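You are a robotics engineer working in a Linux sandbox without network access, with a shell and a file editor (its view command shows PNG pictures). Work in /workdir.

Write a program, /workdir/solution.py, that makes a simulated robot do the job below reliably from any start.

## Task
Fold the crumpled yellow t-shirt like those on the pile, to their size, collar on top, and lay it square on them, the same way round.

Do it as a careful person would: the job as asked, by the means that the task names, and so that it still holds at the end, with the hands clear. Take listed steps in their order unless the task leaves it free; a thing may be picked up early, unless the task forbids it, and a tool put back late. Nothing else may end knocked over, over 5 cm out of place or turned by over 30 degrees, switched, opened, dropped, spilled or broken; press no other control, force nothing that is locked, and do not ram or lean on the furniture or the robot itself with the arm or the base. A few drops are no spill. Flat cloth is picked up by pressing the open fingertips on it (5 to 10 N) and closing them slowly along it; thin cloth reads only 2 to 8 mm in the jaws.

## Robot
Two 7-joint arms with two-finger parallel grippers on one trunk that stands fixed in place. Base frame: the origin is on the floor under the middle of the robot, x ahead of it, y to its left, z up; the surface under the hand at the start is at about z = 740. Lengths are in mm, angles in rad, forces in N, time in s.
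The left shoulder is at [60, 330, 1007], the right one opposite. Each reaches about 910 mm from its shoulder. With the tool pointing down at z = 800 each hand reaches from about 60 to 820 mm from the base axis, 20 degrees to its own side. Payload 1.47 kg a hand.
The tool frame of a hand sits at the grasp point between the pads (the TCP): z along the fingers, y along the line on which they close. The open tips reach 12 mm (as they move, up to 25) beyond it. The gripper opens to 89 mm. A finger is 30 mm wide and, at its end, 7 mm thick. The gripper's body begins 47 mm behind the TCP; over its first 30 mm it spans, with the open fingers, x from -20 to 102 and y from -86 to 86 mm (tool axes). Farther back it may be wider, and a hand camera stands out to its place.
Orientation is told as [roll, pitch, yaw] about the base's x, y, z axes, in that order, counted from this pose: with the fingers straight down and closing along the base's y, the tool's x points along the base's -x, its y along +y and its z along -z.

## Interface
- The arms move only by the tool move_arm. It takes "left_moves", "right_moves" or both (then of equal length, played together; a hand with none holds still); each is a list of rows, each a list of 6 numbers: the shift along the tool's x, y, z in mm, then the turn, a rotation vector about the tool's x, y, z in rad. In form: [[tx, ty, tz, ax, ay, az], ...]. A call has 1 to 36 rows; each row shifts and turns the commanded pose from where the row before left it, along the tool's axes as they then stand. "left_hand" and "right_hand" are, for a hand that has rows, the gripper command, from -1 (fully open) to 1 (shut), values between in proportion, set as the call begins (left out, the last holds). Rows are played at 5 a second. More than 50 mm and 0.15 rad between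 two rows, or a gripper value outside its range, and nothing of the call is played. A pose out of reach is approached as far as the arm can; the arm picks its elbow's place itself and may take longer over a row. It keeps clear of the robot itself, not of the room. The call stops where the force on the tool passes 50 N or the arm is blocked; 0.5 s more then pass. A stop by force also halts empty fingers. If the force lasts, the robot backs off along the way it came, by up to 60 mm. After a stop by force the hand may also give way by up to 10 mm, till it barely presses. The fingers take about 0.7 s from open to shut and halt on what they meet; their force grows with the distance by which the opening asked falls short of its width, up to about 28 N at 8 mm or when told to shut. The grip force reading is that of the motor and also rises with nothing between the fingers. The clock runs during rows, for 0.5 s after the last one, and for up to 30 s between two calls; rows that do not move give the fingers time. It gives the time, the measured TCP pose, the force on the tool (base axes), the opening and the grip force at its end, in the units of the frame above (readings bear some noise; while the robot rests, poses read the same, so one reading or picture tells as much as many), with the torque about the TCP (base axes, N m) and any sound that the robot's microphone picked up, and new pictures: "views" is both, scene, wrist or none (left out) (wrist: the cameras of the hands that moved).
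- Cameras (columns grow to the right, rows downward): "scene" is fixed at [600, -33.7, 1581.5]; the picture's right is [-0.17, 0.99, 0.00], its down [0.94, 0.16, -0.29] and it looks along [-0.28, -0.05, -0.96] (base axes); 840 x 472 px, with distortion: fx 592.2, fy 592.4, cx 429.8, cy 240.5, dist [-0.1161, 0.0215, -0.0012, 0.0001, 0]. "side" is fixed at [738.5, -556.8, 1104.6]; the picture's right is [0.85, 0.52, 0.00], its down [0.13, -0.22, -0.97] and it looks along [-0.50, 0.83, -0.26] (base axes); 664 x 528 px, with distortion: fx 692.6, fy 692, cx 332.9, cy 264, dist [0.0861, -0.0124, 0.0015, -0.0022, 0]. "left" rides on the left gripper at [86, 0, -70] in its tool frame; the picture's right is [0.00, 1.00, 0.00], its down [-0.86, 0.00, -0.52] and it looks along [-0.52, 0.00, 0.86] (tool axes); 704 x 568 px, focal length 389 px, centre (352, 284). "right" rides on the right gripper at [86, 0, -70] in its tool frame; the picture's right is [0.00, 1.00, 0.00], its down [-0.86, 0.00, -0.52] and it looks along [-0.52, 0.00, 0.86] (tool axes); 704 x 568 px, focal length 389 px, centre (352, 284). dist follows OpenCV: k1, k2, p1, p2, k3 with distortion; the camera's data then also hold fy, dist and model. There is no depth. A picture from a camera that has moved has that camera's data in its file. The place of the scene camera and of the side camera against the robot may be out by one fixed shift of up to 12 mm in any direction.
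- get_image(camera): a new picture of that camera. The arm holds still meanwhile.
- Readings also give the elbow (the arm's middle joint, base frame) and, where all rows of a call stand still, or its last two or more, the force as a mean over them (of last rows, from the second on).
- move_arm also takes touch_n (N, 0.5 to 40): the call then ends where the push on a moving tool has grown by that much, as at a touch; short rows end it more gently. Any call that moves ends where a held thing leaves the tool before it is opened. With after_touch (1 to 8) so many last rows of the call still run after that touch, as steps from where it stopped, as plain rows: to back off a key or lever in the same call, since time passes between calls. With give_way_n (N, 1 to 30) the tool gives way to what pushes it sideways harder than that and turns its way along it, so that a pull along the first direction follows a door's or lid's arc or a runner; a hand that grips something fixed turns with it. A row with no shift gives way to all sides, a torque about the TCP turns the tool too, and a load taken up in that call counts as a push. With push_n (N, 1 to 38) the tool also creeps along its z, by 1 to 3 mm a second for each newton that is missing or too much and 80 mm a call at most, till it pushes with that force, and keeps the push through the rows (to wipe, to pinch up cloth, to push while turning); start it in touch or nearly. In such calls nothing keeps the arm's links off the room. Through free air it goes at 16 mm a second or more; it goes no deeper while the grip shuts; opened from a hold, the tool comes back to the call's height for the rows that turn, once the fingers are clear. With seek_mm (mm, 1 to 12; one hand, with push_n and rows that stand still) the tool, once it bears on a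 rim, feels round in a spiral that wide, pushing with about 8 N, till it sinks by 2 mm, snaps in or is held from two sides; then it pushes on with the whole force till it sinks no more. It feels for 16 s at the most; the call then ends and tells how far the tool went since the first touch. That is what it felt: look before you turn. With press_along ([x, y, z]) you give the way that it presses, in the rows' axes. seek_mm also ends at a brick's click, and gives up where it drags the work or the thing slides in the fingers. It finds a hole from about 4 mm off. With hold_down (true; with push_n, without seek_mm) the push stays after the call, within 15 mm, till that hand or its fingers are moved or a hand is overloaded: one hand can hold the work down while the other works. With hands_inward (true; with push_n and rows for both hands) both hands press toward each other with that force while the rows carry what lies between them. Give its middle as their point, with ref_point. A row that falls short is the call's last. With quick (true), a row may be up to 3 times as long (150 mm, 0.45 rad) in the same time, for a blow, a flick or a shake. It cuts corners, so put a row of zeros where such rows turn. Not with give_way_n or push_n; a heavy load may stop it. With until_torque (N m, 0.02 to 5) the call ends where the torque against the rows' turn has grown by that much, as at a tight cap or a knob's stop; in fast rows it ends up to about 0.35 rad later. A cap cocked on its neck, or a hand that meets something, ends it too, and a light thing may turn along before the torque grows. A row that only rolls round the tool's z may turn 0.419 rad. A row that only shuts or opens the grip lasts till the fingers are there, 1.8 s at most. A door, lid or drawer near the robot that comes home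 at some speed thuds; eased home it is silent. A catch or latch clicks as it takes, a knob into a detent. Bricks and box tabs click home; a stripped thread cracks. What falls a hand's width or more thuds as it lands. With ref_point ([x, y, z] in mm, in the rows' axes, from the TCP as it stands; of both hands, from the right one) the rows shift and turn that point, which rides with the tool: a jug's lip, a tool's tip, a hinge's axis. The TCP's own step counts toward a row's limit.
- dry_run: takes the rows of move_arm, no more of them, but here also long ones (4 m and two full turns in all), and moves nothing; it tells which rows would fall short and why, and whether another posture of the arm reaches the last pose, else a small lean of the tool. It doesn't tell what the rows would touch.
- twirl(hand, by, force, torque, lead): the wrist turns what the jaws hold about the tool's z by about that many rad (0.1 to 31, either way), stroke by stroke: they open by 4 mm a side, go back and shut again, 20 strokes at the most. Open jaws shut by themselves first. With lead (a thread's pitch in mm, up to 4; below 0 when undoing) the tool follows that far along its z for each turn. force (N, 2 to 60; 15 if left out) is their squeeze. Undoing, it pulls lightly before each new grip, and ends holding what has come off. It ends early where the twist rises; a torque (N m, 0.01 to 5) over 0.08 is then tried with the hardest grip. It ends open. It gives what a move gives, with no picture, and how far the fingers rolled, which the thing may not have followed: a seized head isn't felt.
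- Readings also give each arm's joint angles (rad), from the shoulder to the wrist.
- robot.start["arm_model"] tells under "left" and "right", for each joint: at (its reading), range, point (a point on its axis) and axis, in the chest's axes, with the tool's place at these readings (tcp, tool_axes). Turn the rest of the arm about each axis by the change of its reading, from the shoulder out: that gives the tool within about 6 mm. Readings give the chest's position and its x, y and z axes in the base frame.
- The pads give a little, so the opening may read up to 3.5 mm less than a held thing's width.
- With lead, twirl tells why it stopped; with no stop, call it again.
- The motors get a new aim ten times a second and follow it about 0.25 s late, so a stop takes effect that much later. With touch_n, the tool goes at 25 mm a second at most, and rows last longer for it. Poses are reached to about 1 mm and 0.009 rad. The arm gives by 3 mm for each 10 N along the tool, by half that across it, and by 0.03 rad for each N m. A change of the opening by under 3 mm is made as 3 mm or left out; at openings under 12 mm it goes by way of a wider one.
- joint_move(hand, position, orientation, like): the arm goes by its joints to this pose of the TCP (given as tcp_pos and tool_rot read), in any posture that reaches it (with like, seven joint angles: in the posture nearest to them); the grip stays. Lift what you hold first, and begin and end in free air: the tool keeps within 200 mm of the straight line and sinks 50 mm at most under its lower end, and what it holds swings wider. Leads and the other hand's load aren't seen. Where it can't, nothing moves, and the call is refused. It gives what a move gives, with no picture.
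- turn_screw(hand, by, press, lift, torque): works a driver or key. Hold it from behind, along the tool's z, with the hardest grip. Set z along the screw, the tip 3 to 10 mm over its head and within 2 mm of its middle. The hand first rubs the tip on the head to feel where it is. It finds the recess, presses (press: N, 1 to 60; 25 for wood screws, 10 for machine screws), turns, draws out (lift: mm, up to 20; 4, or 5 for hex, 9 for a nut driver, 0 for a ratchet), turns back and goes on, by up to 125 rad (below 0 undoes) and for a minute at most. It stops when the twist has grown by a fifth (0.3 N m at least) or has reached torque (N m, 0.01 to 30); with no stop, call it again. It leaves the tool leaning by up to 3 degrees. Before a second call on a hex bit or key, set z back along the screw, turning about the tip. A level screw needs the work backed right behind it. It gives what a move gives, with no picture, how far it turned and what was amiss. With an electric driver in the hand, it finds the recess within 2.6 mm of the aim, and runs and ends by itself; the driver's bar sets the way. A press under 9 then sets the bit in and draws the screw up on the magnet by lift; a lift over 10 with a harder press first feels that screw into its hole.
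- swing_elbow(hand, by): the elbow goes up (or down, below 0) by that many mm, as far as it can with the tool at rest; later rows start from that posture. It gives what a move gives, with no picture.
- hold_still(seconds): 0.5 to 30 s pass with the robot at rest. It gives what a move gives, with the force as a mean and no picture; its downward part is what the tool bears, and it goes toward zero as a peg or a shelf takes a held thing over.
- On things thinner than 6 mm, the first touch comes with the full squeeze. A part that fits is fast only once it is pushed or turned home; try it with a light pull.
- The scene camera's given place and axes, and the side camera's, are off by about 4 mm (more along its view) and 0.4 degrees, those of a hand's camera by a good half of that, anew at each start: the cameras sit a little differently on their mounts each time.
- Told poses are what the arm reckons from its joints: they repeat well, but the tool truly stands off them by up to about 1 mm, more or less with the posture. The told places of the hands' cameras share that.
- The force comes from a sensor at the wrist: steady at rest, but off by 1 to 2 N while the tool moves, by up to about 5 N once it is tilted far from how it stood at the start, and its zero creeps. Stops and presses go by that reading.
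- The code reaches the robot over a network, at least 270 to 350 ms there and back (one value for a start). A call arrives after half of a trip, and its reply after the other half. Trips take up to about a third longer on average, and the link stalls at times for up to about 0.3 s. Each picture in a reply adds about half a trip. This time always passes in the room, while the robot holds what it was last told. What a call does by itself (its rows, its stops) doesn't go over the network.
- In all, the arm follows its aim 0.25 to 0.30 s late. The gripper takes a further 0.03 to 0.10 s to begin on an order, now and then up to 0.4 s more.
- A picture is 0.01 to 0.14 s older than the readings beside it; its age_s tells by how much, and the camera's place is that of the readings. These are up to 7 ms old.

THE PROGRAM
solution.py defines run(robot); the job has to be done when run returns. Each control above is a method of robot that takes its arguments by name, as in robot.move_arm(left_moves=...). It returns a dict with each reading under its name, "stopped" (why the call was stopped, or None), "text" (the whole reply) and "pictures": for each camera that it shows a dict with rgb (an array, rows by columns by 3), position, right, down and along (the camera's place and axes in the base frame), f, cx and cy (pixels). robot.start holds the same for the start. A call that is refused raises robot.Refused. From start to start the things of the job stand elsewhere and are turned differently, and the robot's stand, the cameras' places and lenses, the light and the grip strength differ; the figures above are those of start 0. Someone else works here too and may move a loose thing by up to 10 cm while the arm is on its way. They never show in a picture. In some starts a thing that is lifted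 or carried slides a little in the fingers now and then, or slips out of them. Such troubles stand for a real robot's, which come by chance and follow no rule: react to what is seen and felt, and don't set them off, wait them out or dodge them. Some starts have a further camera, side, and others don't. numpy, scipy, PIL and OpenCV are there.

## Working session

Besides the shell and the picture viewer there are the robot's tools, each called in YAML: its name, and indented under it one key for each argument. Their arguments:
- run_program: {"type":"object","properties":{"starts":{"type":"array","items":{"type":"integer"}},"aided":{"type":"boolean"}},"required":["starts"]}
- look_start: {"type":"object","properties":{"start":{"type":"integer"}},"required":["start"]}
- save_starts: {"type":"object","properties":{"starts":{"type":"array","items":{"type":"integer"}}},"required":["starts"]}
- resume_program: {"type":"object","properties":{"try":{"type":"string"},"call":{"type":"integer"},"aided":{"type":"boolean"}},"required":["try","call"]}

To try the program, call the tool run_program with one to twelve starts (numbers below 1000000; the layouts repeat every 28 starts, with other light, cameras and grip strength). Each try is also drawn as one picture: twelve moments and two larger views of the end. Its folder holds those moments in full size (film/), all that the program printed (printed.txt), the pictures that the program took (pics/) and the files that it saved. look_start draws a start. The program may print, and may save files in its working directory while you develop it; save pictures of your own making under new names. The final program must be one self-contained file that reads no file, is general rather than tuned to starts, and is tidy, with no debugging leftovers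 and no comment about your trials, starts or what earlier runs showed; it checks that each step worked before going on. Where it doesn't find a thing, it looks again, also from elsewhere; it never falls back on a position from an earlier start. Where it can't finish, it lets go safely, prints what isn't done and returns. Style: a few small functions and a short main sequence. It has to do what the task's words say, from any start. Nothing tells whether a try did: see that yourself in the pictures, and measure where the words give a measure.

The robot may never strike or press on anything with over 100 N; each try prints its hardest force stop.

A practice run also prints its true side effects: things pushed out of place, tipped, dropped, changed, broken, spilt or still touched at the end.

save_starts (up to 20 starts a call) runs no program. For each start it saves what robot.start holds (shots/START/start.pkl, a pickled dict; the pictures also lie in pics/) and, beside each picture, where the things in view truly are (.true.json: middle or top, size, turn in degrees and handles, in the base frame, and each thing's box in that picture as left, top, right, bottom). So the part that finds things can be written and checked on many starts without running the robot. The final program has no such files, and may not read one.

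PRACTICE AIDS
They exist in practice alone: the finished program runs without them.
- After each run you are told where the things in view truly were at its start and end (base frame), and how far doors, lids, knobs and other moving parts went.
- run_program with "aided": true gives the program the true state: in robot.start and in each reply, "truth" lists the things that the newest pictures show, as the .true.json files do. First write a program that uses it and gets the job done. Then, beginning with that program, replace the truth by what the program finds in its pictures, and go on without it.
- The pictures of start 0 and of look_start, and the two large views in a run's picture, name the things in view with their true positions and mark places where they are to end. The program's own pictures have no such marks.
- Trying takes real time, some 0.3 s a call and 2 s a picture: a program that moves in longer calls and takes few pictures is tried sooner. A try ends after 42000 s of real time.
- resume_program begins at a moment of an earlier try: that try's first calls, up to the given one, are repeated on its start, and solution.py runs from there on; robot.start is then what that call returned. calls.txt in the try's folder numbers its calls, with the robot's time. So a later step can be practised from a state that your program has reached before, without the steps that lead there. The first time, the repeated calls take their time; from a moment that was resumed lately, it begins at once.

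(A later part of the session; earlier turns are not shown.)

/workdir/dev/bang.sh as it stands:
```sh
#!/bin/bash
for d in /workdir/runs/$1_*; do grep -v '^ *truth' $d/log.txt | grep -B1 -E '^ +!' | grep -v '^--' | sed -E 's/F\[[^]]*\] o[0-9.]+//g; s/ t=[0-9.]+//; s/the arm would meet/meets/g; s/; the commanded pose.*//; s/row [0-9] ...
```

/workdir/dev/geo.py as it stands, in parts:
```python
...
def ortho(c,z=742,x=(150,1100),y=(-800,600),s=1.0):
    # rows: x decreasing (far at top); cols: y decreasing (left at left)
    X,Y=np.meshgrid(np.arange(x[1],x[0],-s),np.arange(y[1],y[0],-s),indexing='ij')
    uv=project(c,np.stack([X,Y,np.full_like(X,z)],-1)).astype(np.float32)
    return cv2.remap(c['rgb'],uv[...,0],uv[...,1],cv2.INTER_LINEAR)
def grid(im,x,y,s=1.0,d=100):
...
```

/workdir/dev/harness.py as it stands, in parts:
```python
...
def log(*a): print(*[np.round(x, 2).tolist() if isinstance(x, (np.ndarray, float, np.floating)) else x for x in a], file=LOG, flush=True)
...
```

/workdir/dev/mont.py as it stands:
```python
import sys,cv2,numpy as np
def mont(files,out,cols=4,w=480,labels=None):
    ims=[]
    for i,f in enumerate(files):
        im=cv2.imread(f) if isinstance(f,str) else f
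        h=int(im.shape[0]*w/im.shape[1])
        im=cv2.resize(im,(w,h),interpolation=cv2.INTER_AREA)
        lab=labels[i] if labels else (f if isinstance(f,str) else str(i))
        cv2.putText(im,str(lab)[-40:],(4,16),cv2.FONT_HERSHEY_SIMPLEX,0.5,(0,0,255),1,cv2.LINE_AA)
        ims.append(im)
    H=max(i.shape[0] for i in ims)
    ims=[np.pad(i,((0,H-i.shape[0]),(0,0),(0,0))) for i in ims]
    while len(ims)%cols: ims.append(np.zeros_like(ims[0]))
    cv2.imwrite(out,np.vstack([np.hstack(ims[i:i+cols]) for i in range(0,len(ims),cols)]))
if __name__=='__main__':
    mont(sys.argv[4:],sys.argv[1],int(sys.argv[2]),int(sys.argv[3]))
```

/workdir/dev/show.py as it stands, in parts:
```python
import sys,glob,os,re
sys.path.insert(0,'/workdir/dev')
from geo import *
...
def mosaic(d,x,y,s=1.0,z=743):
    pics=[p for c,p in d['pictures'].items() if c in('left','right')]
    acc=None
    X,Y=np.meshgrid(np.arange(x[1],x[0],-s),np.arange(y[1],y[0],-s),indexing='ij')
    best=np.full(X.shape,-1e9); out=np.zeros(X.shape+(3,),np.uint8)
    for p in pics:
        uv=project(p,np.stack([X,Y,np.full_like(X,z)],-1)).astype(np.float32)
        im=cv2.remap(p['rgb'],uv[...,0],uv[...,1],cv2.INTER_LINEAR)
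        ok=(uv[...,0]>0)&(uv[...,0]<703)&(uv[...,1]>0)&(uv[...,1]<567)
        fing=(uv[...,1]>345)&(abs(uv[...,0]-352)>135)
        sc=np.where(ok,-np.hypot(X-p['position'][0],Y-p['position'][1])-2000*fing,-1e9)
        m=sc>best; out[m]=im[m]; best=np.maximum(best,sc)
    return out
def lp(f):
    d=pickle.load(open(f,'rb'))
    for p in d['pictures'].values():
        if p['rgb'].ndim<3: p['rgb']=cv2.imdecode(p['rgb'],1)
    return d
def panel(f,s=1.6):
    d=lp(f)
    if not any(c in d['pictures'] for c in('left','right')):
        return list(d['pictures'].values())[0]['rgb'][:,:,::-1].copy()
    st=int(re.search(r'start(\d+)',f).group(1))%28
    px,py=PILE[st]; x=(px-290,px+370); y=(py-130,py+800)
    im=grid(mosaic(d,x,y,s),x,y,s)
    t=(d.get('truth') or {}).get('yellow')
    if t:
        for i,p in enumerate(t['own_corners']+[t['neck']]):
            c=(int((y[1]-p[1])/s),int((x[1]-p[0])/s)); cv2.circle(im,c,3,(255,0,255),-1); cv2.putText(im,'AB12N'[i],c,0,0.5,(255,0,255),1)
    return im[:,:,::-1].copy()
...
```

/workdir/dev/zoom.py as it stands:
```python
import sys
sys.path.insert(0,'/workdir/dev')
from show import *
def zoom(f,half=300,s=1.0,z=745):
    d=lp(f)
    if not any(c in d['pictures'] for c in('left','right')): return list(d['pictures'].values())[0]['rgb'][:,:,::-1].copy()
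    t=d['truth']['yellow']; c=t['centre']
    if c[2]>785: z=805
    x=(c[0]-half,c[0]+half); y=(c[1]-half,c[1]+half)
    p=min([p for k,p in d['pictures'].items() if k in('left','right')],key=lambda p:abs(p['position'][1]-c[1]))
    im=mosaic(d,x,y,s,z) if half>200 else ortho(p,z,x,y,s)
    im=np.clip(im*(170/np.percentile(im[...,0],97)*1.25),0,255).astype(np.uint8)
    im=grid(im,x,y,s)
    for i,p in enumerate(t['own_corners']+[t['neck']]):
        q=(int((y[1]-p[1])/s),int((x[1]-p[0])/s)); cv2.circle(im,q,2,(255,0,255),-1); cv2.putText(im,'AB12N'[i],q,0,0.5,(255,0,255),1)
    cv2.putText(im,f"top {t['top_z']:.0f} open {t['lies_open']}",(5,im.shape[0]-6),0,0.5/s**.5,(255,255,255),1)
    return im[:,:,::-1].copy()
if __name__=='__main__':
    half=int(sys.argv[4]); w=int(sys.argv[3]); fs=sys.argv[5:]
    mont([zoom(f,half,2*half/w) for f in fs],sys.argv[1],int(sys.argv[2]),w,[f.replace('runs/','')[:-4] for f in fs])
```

run_program:
  starts: [0,1,2,5,6,8,11,12,16,17,19,24]
  aided: true

```text
start 0: the program ran to its end; ended at 167 s after 65 calls; force stops 0; side effects: none; picture: runs/019_start0/film.png
truly, at the start (base frame, mm): yellow t-shirt middle [562.0, -3.0, 766.0], its own corners (two of the hem, then the upper outer ends) [[510.0, -34.0, 746.0], [530.0, 16.0, 742.0], [576.0, -35.0, 741.0], [540.0, 141.0, 747.0]], the middle of its top edge [596.0, 40.0, 742.0], 20% lying open
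truly, at the end (base frame, mm): yellow t-shirt middle [492.0, -17.0, 745.0], its own corners (two of the hem, then the upper outer ends) [[748.0, 116.0, 744.0], [724.0, -75.0, 765.0], [367.0, -21.0, 767.0], [379.0, 226.0, 745.0]], the middle of its top edge [308.0, -44.0, 742.0], 72% lying open
Not done: the fingers didn't catch the cloth

start 1: the program ran to its end; ended at 118 s after 43 calls; force stops 0; side effects: none; picture: runs/019_start1/film.png
truly, at the start (base frame, mm): yellow t-shirt middle [471.0, 67.0, 766.0], its own corners (two of the hem, then the upper outer ends) [[419.0, 37.0, 746.0], [439.0, 87.0, 742.0], [485.0, 35.0, 741.0], [450.0, 211.0, 747.0]], the middle of its top edge [506.0, 110.0, 742.0], 20% lying open; folded teal t-shirt middle [491.0, -338.0, 771.0], turned -89.0 degrees; folded grey t-shirt middle [489.0, -346.0, 750.0], turned -91.0 degrees
truly, at the end (base frame, mm): yellow t-shirt middle [488.0, 65.0, 746.0], its own corners (two of the hem, then the upper outer ends) [[738.0, 234.0, 742.0], [729.0, -68.0, 742.0], [360.0, -179.0, 741.0], [356.0, 312.0, 741.0]], the middle of its top edge [312.0, 77.0, 744.0], 86% lying open
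Not done: the shirt doesn't lie flat

start 2: the program ran to its end; ended at 241 s after 94 calls; force stops 1, the hardest at 63 N; side effects: none; picture: runs/019_start2/film.png
truly, at the start (base frame, mm): yellow t-shirt middle [632.0, 141.0, 766.0], its own corners (two of the hem, then the upper outer ends) [[574.0, 125.0, 746.0], [606.0, 168.0, 742.0], [638.0, 107.0, 741.0], [648.0, 287.0, 747.0]], the middle of its top edge [676.0, 175.0, 742.0], 21% lying open; folded teal t-shirt middle [541.0, -338.0, 771.0], turned -89.0 degrees; folded grey t-shirt middle [539.0, -346.0, 750.0], turned -91.0 degrees
truly, at the end (base frame, mm): yellow t-shirt middle [496.0, -340.0, 796.0], its own corners (two of the hem, then the upper outer ends) [[637.0, -226.0, 790.0], [587.0, -392.0, 785.0], [530.0, -331.0, 802.0], [525.0, -383.0, 802.0]], the middle of its top edge [617.0, -333.0, 791.0], 27% lying open

start 5: the program ran to its end; ended at 108 s after 40 calls; force stops 0; side effects: none; picture: runs/019_start5/film.png
truly, at the start (base frame, mm): yellow t-shirt middle [496.0, 166.0, 766.0], its own corners (two of the hem, then the upper outer ends) [[440.0, 145.0, 746.0], [469.0, 191.0, 742.0], [505.0, 132.0, 741.0], [501.0, 312.0, 747.0]], the middle of its top edge [538.0, 202.0, 742.0], 20% lying open; folded teal t-shirt middle [491.0, -338.0, 771.0], turned -89.0 degrees; folded grey t-shirt middle [489.0, -346.0, 750.0], turned -91.0 degrees
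truly, at the end (base frame, mm): yellow t-shirt middle [493.0, 58.0, 747.0], its own corners (two of the hem, then the upper outer ends) [[736.0, 233.0, 742.0], [704.0, -91.0, 743.0], [359.0, -181.0, 750.0], [381.0, 319.0, 752.0]], the middle of its top edge [351.0, 61.0, 741.0], 82% lying open
Not done: the shirt doesn't lie flat

start 6: the program ran to its end; ended at 114 s after 41 calls; force stops 0; side effects: none; picture: runs/019_start6/film.png
truly, at the start (base frame, mm): yellow t-shirt middle [533.0, 54.0, 766.0], its own corners (two of the hem, then the upper outer ends) [[479.0, 29.0, 746.0], [504.0, 77.0, 742.0], [544.0, 21.0, 741.0], [526.0, 200.0, 747.0]], the middle of its top edge [572.0, 94.0, 742.0], 21% lying open; folded teal t-shirt middle [541.0, -338.0, 771.0], turned -89.0 degrees; folded grey t-shirt middle [539.0, -346.0, 750.0], turned -91.0 degrees
truly, at the end (base frame, mm): yellow t-shirt middle [527.0, 85.0, 746.0], its own corners (two of the hem, then the upper outer ends) [[774.0, 257.0, 742.0], [757.0, -71.0, 742.0], [380.0, -157.0, 741.0], [445.0, 260.0, 741.0]], the middle of its top edge [378.0, 87.0, 741.0], 84% lying open
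Not done: the shirt doesn't lie flat

start 8: the program ran to its end; ended at 112 s after 41 calls; force stops 0; side effects: none; picture: runs/019_start8/film.png
truly, at the start (base frame, mm): yellow t-shirt middle [483.0, -25.0, 766.0], its own corners (two of the hem, then the upper outer ends) [[427.0, -44.0, 746.0], [456.0, 0.0, 742.0], [491.0, -59.0, 741.0], [492.0, 120.0, 747.0]], the middle of its top edge [526.0, 10.0, 742.0], 20% lying open; folded teal t-shirt middle [491.0, -438.0, 771.0], turned -89.0 degrees; folded grey t-shirt middle [489.0, -446.0, 750.0], turned -91.0 degrees
truly, at the end (base frame, mm): yellow t-shirt middle [510.0, 43.0, 747.0], its own corners (two of the hem, then the upper outer ends) [[736.0, 232.0, 742.0], [769.0, -85.0, 749.0], [404.0, -205.0, 744.0], [355.0, 292.0, 743.0]], the middle of its top edge [369.0, 39.0, 752.0], 84% lying open
Not done: the shirt doesn't lie flat

start 11: the program ran to its end; ended at 110 s after 41 calls; force stops 0; side effects: none; picture: runs/019_start11/film.png
truly, at the start (base frame, mm): yellow t-shirt middle [583.0, -15.0, 766.0], its own corners (two of the hem, then the upper outer ends) [[525.0, -28.0, 746.0], [559.0, 13.0, 742.0], [588.0, -49.0, 741.0], [606.0, 130.0, 747.0]], the middle of its top edge [629.0, 17.0, 742.0], 20% lying open; folded teal t-shirt middle [491.0, -438.0, 771.0], turned -89.0 degrees; folded grey t-shirt middle [489.0, -446.0, 750.0], turned -91.0 degrees
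truly, at the end (base frame, mm): yellow t-shirt middle [489.0, 56.0, 744.0], its own corners (two of the hem, then the upper outer ends) [[741.0, 224.0, 742.0], [735.0, -111.0, 742.0], [359.0, -204.0, 747.0], [386.0, 317.0, 742.0]], the middle of its top edge [297.0, 53.0, 742.0], 91% lying open
Not done: the shirt doesn't lie flat

start 12: the program ran to its end; ended at 112 s after 41 calls; force stops 0; side effects: none; picture: runs/019_start12/film.png
truly, at the start (base frame, mm): yellow t-shirt middle [484.0, 50.0, 766.0], its own corners (two of the hem, then the upper outer ends) [[433.0, 19.0, 746.0], [452.0, 69.0, 742.0], [499.0, 18.0, 741.0], [461.0, 194.0, 747.0]], the middle of its top edge [518.0, 94.0, 742.0], 20% lying open; folded teal t-shirt middle [441.0, -338.0, 771.0], turned -89.0 degrees
truly, at the end (base frame, mm): yellow t-shirt middle [505.0, 63.0, 746.0], its own corners (two of the hem, then the upper outer ends) [[748.0, 222.0, 742.0], [732.0, -98.0, 742.0], [398.0, -185.0, 747.0], [420.0, 265.0, 741.0]], the middle of its top edge [339.0, 62.0, 742.0], 83% lying open
Not done: the shirt doesn't lie flat

start 16: the program ran to its end; ended at 252 s after 97 calls; force stops 0; side effects: none; picture: runs/019_start16/film.png
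truly, at the start (base frame, mm): yellow t-shirt middle [561.0, 4.0, 766.0], its own corners (two of the hem, then the upper outer ends) [[502.0, -1.0, 746.0], [541.0, 35.0, 742.0], [560.0, -31.0, 741.0], [604.0, 144.0, 747.0]], the middle of its top edge [611.0, 28.0, 742.0], 20% lying open; folded teal t-shirt middle [541.0, -388.0, 771.0], turned -89.0 degrees
truly, at the end (base frame, mm): yellow t-shirt middle [505.0, -380.0, 794.0], its own corners (two of the hem, then the upper outer ends) [[658.0, -331.0, 797.0], [637.0, -433.0, 797.0], [512.0, -347.0, 803.0], [521.0, -386.0, 794.0]], the middle of its top edge [610.0, -372.0, 792.0], 29% lying open

start 17: the program ran to its end; ended at 115 s after 43 calls; force stops 0; side effects: none; picture: runs/019_start17/film.png
truly, at the start (base frame, mm): yellow t-shirt middle [553.0, 94.0, 766.0], its own corners (two of the hem, then the upper outer ends) [[509.0, 54.0, 746.0], [518.0, 107.0, 742.0], [574.0, 66.0, 741.0], [503.0, 231.0, 747.0]], the middle of its top edge [578.0, 144.0, 742.0], 20% lying open; folded teal t-shirt middle [441.0, -388.0, 771.0], turned -89.0 degrees; folded grey t-shirt middle [439.0, -396.0, 750.0], turned -91.0 degrees
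truly, at the end (base frame, mm): yellow t-shirt middle [491.0, 32.0, 745.0], its own corners (two of the hem, then the upper outer ends) [[745.0, 198.0, 742.0], [728.0, -129.0, 742.0], [350.0, -215.0, 748.0], [382.0, 296.0, 754.0]], the middle of its top edge [303.0, 49.0, 742.0], 90% lying open
Not done: the shirt doesn't lie flat

start 19: the program ran to its end; ended at 255 s after 94 calls; force stops 0; side effects: none; picture: runs/019_start19/film.png
truly, at the start (base frame, mm): yellow t-shirt middle [462.0, -10.0, 766.0], its own corners (two of the hem, then the upper outer ends) [[418.0, -50.0, 746.0], [427.0, 3.0, 742.0], [483.0, -38.0, 741.0], [412.0, 127.0, 747.0]], the middle of its top edge [487.0, 40.0, 742.0], 21% lying open; folded teal t-shirt middle [491.0, -438.0, 771.0], turned -89.0 degrees
truly, at the end (base frame, mm): yellow t-shirt middle [450.0, -442.0, 794.0], its own corners (two of the hem, then the upper outer ends) [[587.0, -404.0, 789.0], [579.0, -475.0, 791.0], [457.0, -426.0, 793.0], [453.0, -473.0, 800.0]], the middle of its top edge [556.0, -468.0, 802.0], 26% lying open

start 24: the program ran to its end; ended at 252 s after 94 calls; force stops 1, the hardest at 60 N; side effects: none; picture: runs/019_start24/film.png
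truly, at the start (base frame, mm): yellow t-shirt middle [508.0, 65.0, 766.0], its own corners (two of the hem, then the upper outer ends) [[448.0, 66.0, 746.0], [492.0, 98.0, 742.0], [503.0, 30.0, 741.0], [566.0, 199.0, 747.0]], the middle of its top edge [560.0, 83.0, 742.0], 20% lying open; folded teal t-shirt middle [441.0, -388.0, 771.0], turned -89.0 degrees; folded grey t-shirt middle [439.0, -396.0, 750.0], turned -91.0 degrees
truly, at the end (base frame, mm): yellow t-shirt middle [410.0, -393.0, 796.0], its own corners (two of the hem, then the upper outer ends) [[561.0, -322.0, 785.0], [544.0, -441.0, 794.0], [409.0, -394.0, 798.0], [400.0, -436.0, 790.0]], the middle of its top edge [528.0, -402.0, 794.0], 26% lying open
```

```bash
cd /workdir; dev/bang.sh 019 4 220; cat > dev/sum.sh <<'EOF'
#!/bin/bash
for d in $(ls -d /workdir/runs/$1_* | sort -t t -k3 -n); do echo ${d##*start} $(grep -E "^($2)" $d/log.txt | sed -E "s/np.float[0-9]+//g; s/([0-9]\.[0-9]{2})[0-9]+/\1/g; s/([0-9]{2})\.[0-9]+/\1/g; s/ +/ /g; s/'//g; s/, /,/g; s/: /:/g" | tr '\n' ' ' | cut -c1-${3:-300}); done
EOF
chmod +x dev/sum.sh; dev/sum.sh 019 'variant|fold|body'; ls runs/019_start0; python3 dev/zoom.py /tmp/a.png 4 480 310 $(for s in 0 1 2 5 6 8 11 12 16 17 19 24; do (ls runs/019_start$s/*fold_sides.pkl || ls runs/019_start$s/*.pkl | tail -1) | head -1; done 2>/dev/null)
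```

```text
0: [54] fold_sides.fold_side.pinch | l [400,205,861] [-0.12,0.25,0.0] | r [703,58,879] [0.19,0.41,-0.0]  ! right hand : (row 12: joint 1 at its end (1 is at the shoulder); short by 28.0 mm and 0.07 rad)
0: [55] fold_sides.fold_side.pinch | l [402,205,852] [-0.12,0.25,0.0] | r [706,57,875] [0.19,0.41,0.0]  ! right hand : (row 3: joint 1 at its end (1 is at the shoulder); short by 0.0 mm and 0.0 rad)
0: [56] fold_sides.fold_side.pinch | l [404,205,847] [-0.12,0.25,0.0] | r [709,56,871] [0.18,0.41,0.0]  ! right hand : (row 2: joint 1 at its end (1 is at the shoulder); short by 0.0 mm and 0.0 rad)
0: [57] fold_sides.fold_side.pinch | l [405,205,843] [-0.12,0.25,0.0] | r [710,55,867] [0.19,0.41,-0.0]  ! right hand : (row 2: joint 1 at its end (1 is at the shoulder); short by 0.0 mm and 0.0 rad)
1: body [280.59,62.94,0.03] 14.420000076293945 11.09000015258789 ! setback the shirt doesn't lie flat
11: body [266.97,46.72,0.02] 11.140000343322754 4.550000190734863 ! setback the shirt doesn't lie flat
12: body [285.19,24.01,0.11] 15.020000457763672 12.289999961853027 ! setback the shirt doesn't lie flat
16: [77] fold_half.release | l [299,12,842] [-1.34,0.53,0.49] | r [280,-143,844] [1.62,0.08,-0.3]  ! stopped in row 6 (left hand): the arm was blocked (hand on the other arm)
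16:  ! unwind refused
17: body [279.46,41.38,-0.03] 10.329999923706055 8.630000114440918 ! setback the shirt doesn't lie flat
19: [74] fold_half.release | l [330,36,784] [-1.55,0.54,0.54] | r [306,-55,779] [1.47,0.09,-0.53]  ! left hand : (row 1: the arm can't take that pose from this posture; short by 0.0 mm and 0.07 rad)
2: [55] fold_sides.fold_side.pinch | l [428,235,746] [0.03,0.24,-0.0] | r [771,136,750] [0.23,0.62,-0.01]  ! missed ['left']
2: [60] fold_sides.fold_side | l [438,-49,825] [0.03,0.25,-0.2] | r [772,51,774] [0.23,0.73,0.56]  ! left hand : (row 21: meets the other arm; short by 4.0 mm and 0.0 rad)
2: [73] fold_half | l [348,79,786] [-1.41,0.34,0.38] | r [345,-63,777] [1.55,0.32,-0.38]  ! stopped in row 30 (right hand): the force on the tool passed its limit at 63 N (the readings are from after the stop) (hand on the 
24: [55] fold_sides.fold_side.pinch | l [408,230,745] [-0.04,0.25,0.0] | r [736,108,746] [-0.05,0.45,-0.0]  ! missed ['left']
24: [73] fold_half | l [323,101,788] [-1.63,0.17,0.32] | r [310,-64,806] [1.4,0.25,-0.44]  ! stopped in row 29 (left hand): the force on the tool passed its limit at 60 N (the readings are from after the stop) (hand on the o
5: body [323.79,64.78,-0.01] 10.470000267028809 17.350000381469727 ! setback the shirt doesn't lie flat
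6: body [327.31,71.64,0.03] 7.239999771118164 13.319999694824219 ! setback the shirt doesn't lie flat
8: body [323.38,-2.57,0.19] 12.34000015258789 15.460000038146973 ! setback the shirt doesn't lie flat
0 variant {dz:0,du:10,wipe:True,retilt:True} fold 131 body [274,52,0.03] 9.67 7.19 body [274,-44,-0.0] 10 4.48
1 variant {dz:25,du:40,wipe:False,retilt:True} fold 149 body [280,62,0.03] 14 11
2 variant {dz:-25,du:0,wipe:True,retilt:False} fold 148 body [313,66,0.04] 7.36 8.89 body [314,-31,0.03] 8.05 4.38 body [317,-2.11,-0.04] 7.88 9.13
5 variant {dz:-10,du:60,wipe:False,retilt:False} fold 143 body [323,64,-0.01] 10 17
6 variant {dz:40,du:10,wipe:True,retilt:True} fold 137 body [327,71,0.03] 7.23 13
8 variant {dz:15,du:-20,wipe:False,retilt:True} fold 149 body [323,-2.57,0.19] 12 15
11 variant {dz:0,du:10,wipe:True,retilt:False} fold 118 body [266,46,0.02] 11 4.55
12 variant {dz:25,du:40,wipe:False,retilt:False} fold 122 body [285,24,0.11] 15 12
16 variant {dz:-25,du:0,wipe:True,retilt:True} fold 125 body [285,84,-0.02] 3.91 5.94 body [297,-62,-0.08] 4.05 8.43 body [297,-62,-0.03] 1.97 13
17 variant {dz:-10,du:60,wipe:False,retilt:True} fold 153 body [279,41,-0.03] 10 8.63
19 variant {dz:40,du:10,wipe:True,retilt:False} fold 145 body [271,41,0.03] 8.0 4.23 body [276,-39,-0.04] 4.28 9.05 body [281,-30,-0.12] 4.46 14
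24 variant {dz:15,du:-20,wipe:False,retilt:False} fold 121 body [256,23,-0.01] 2.34 7.73 body [269,-22,-0.05] 2.08 5.63 body [272,13,-0.11] 3.42 13
calls.txt
film
film.png
log.txt
pics
printed.txt
solution.py
v01_init.pkl
v02_take_sleeves.pkl
v03_take_sleeves.pkl
v04_open_collar.pkl
v05_up.pkl
v06_fold_sides.pkl
v07_over.pkl
v08_fold_sides.pkl
```

View /tmp/a.png

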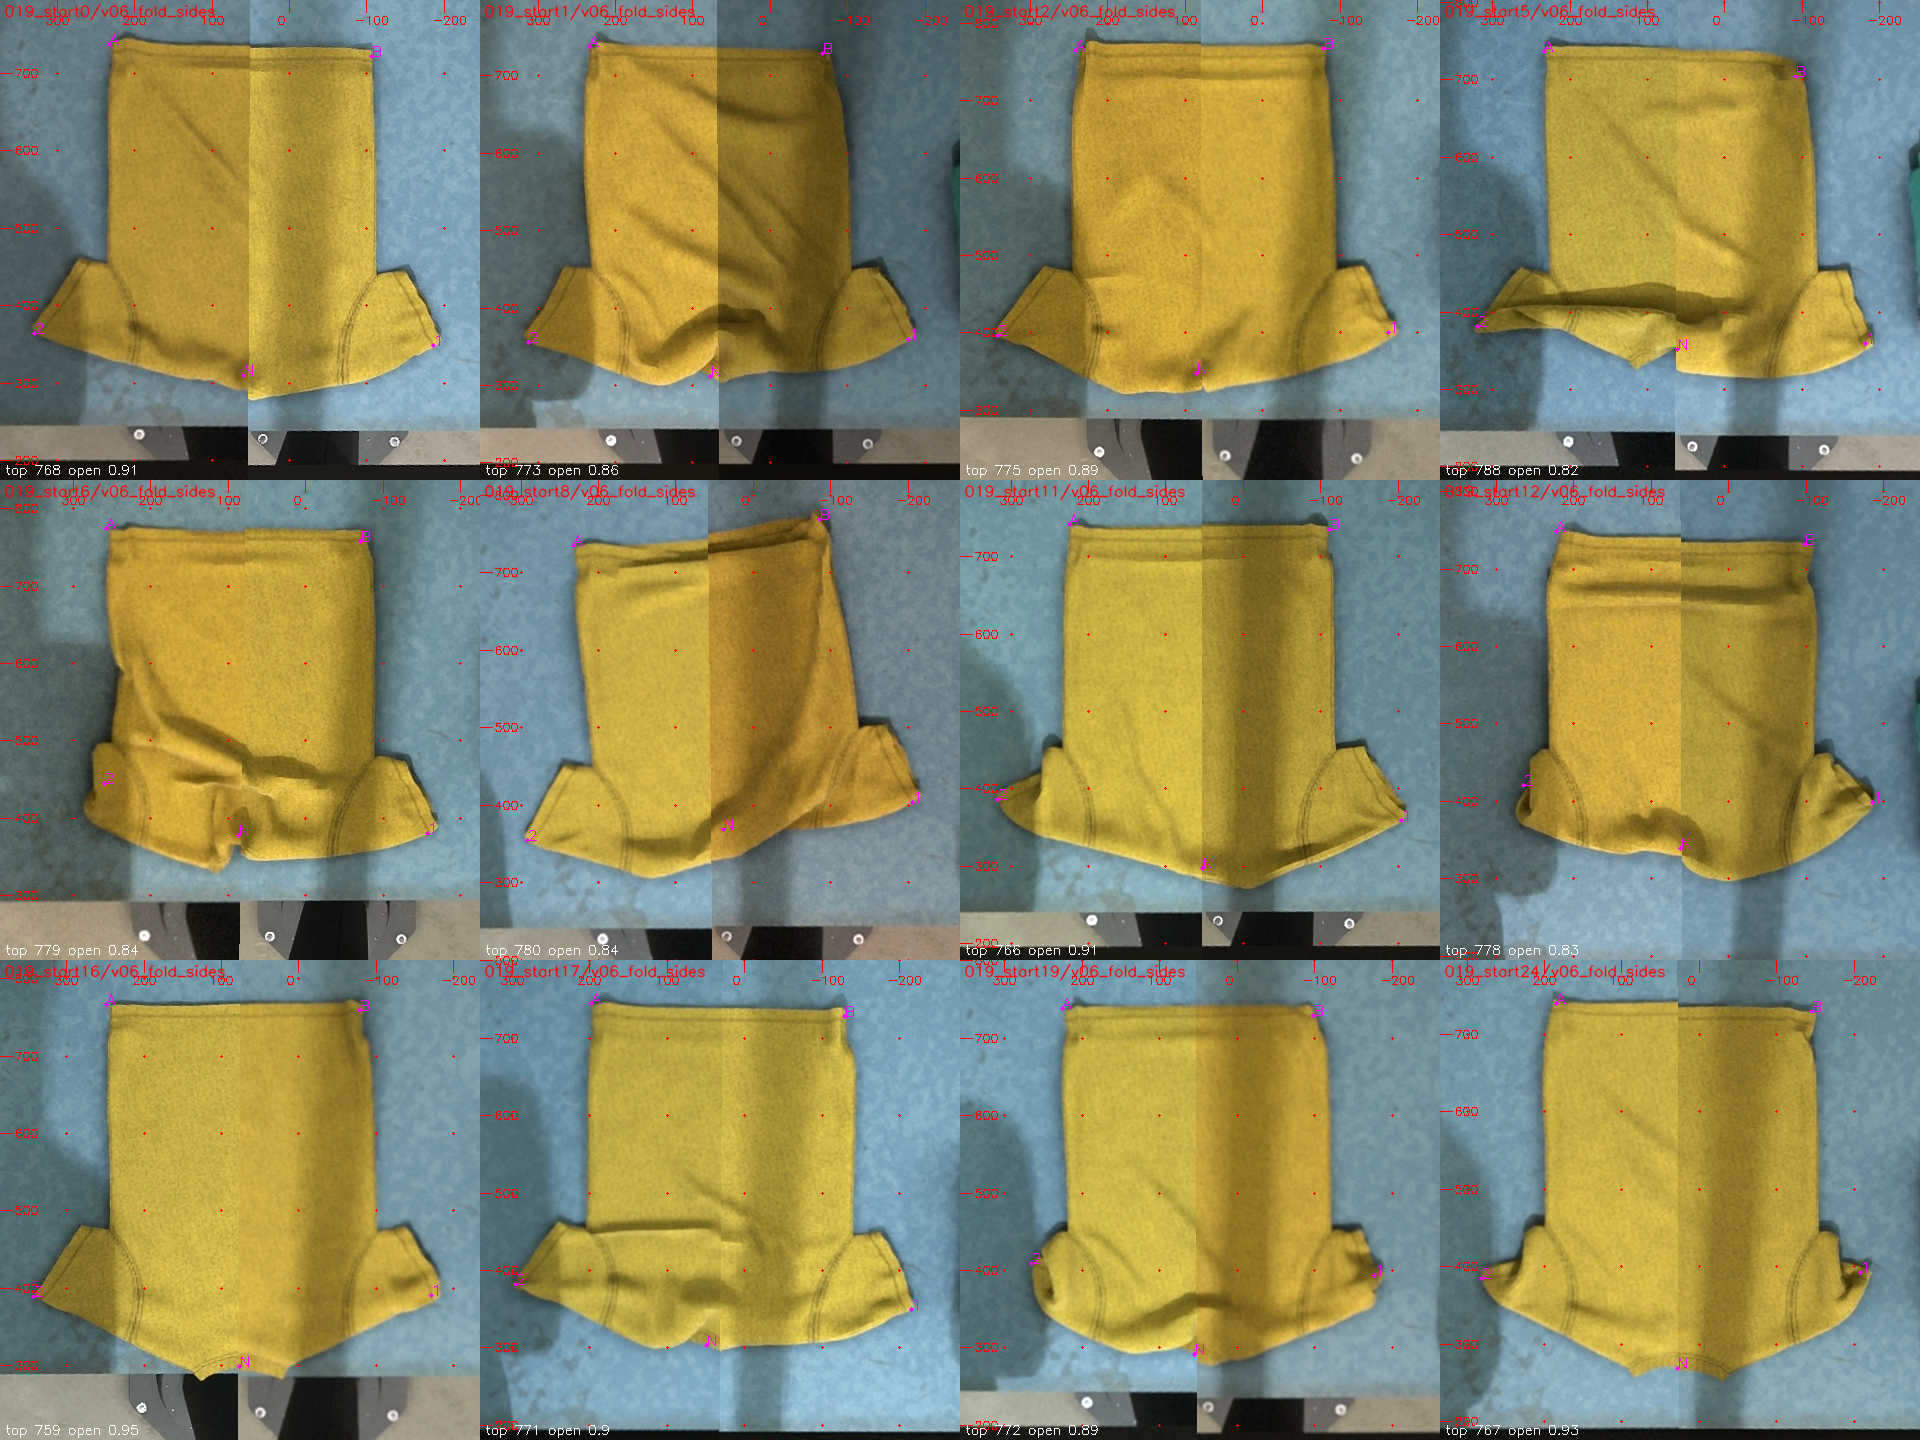

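```bash
cd /workdir
python3 dev/show.py /tmp/b.png 6 320 $(for s in 0 1 2 5 6 8 11 12 16 17 19 24; do ls runs/019_start$s/*_up.pkl; done); python3 dev/zoom.py /tmp/a.png 4 440 280 $(for s in 2 16 19 24; do ls runs/019_start$s/*fold_sides.pkl | tail -2; ls runs/019_start$s/*stack.pkl; done)
```

```text
(no output)
```

View /tmp/b.png

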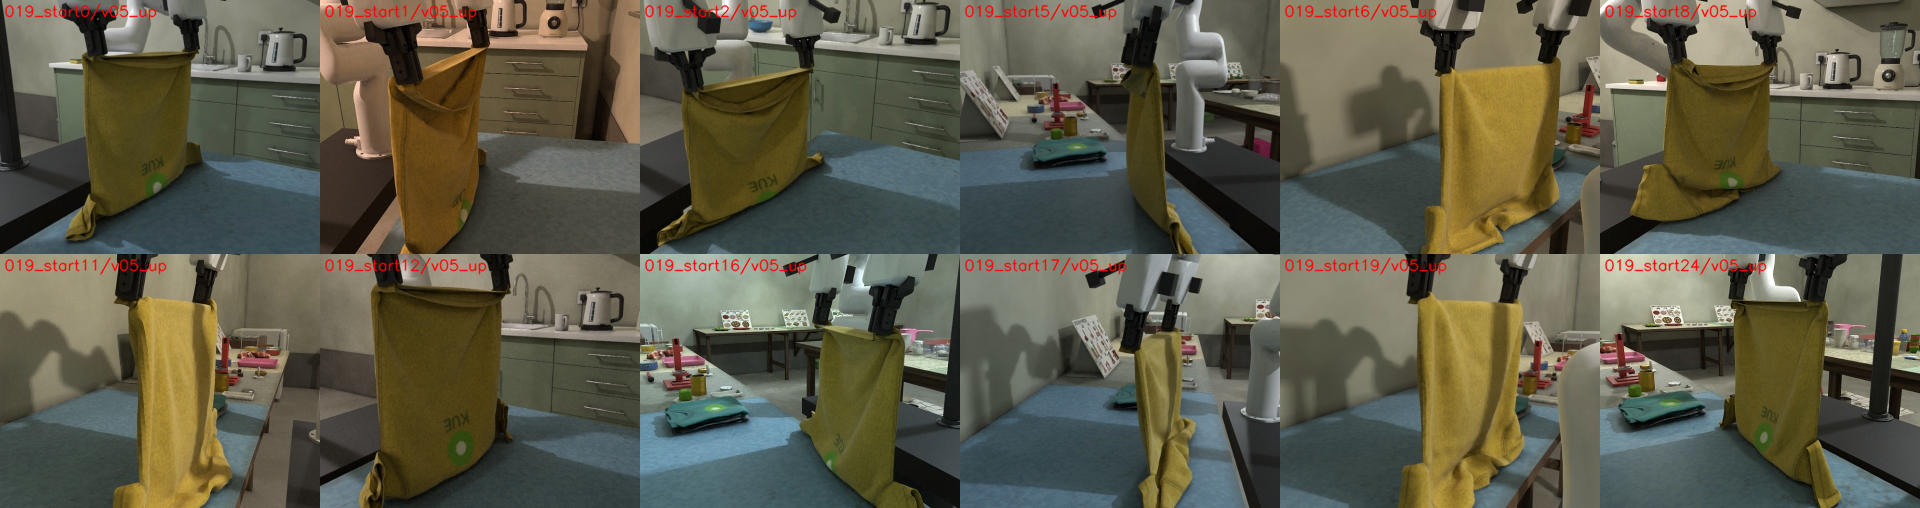

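View /tmp/a.png

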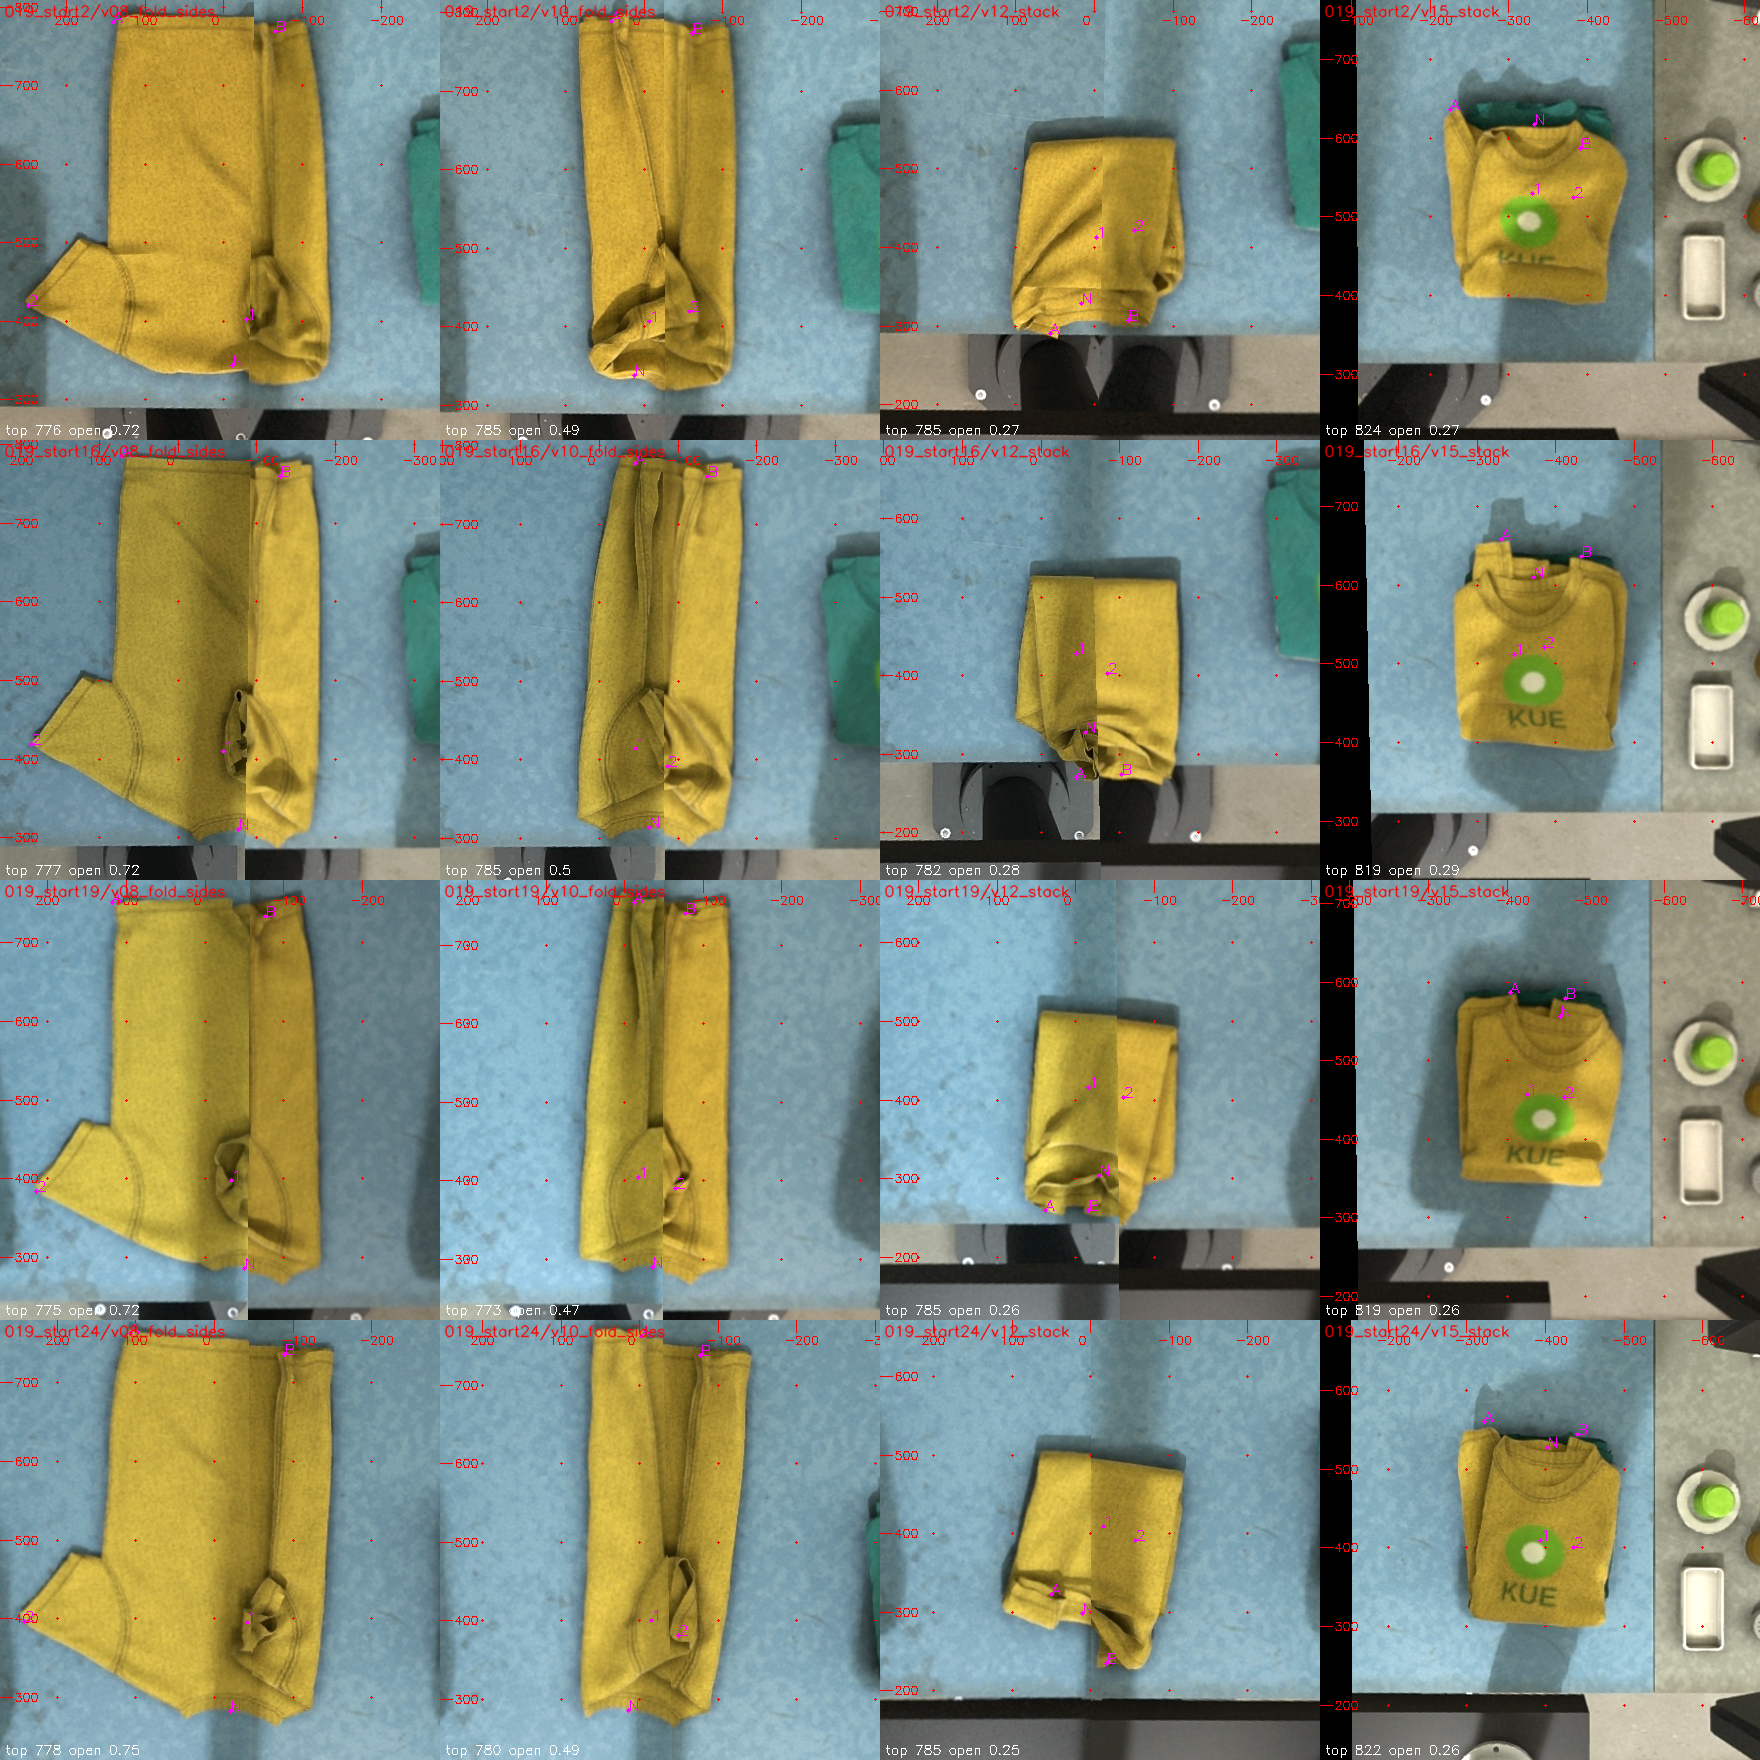

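```bash
cd /workdir; cat > dev/crop.py <<'EOF'
import sys
sys.path.insert(0,'/workdir/dev')
from show import *
# crop.py OUT cols w half what(neck|centre|0..3) files : raw-ish ortho from the single best camera
out,cols,w,half,what=sys.argv[1],int(sys.argv[2]),int(sys.argv[3]),int(sys.argv[4]),sys.argv[5]; ims=[]
for f in sys.argv[6:]:
    d=lp(f); P=d['pictures']
    if 'side' in P or 'scene' in P: ims.append(list(P.values())[0]['rgb'][:,:,::-1].copy()); continue
    t=d['truth']['yellow']; c=np.array(t[what] if what in t else t['own_corners'][int(what)],float)
    z=t['centre'][2]+12
    p=min(P.values(),key=lambda p:abs(p['position'][1]-c[1])); s=2*half/w
    x=(c[0]-half,c[0]+half); y=(c[1]-half,c[1]+half)
    im=ortho(p,z,x,y,s); im=np.clip(im*(212/np.percentile(im[...,0],97)),0,255).astype(np.uint8)
    im=grid(im,x,y,s,50)
    cv2.putText(im,f"top {t['top_z']:.0f}",(5,im.shape[0]-6),0,0.5,(255,255,255),1)
    ims.append(im[:,:,::-1].copy())
mont(ims,out,cols,w,[f.replace('runs/','')[:-4] for f in sys.argv[6:]])
EOF
python3 dev/crop.py /tmp/a.png 4 400 140 2 $(for s in 0 16 19 24; do ls runs/019_start$s/v08*; done; for s in 2 16 19 24; do ls runs/019_start$s/v10*; done); python3 dev/crop.py /tmp/b.png 4 480 140 2 $(for s in 2 16 19 24; do ls runs/019_start$s/*_half.pkl; done; for s in 2 16 19 24; do ls runs/019_start$s/*_on.pkl; done)
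```

```text
(no output)
```

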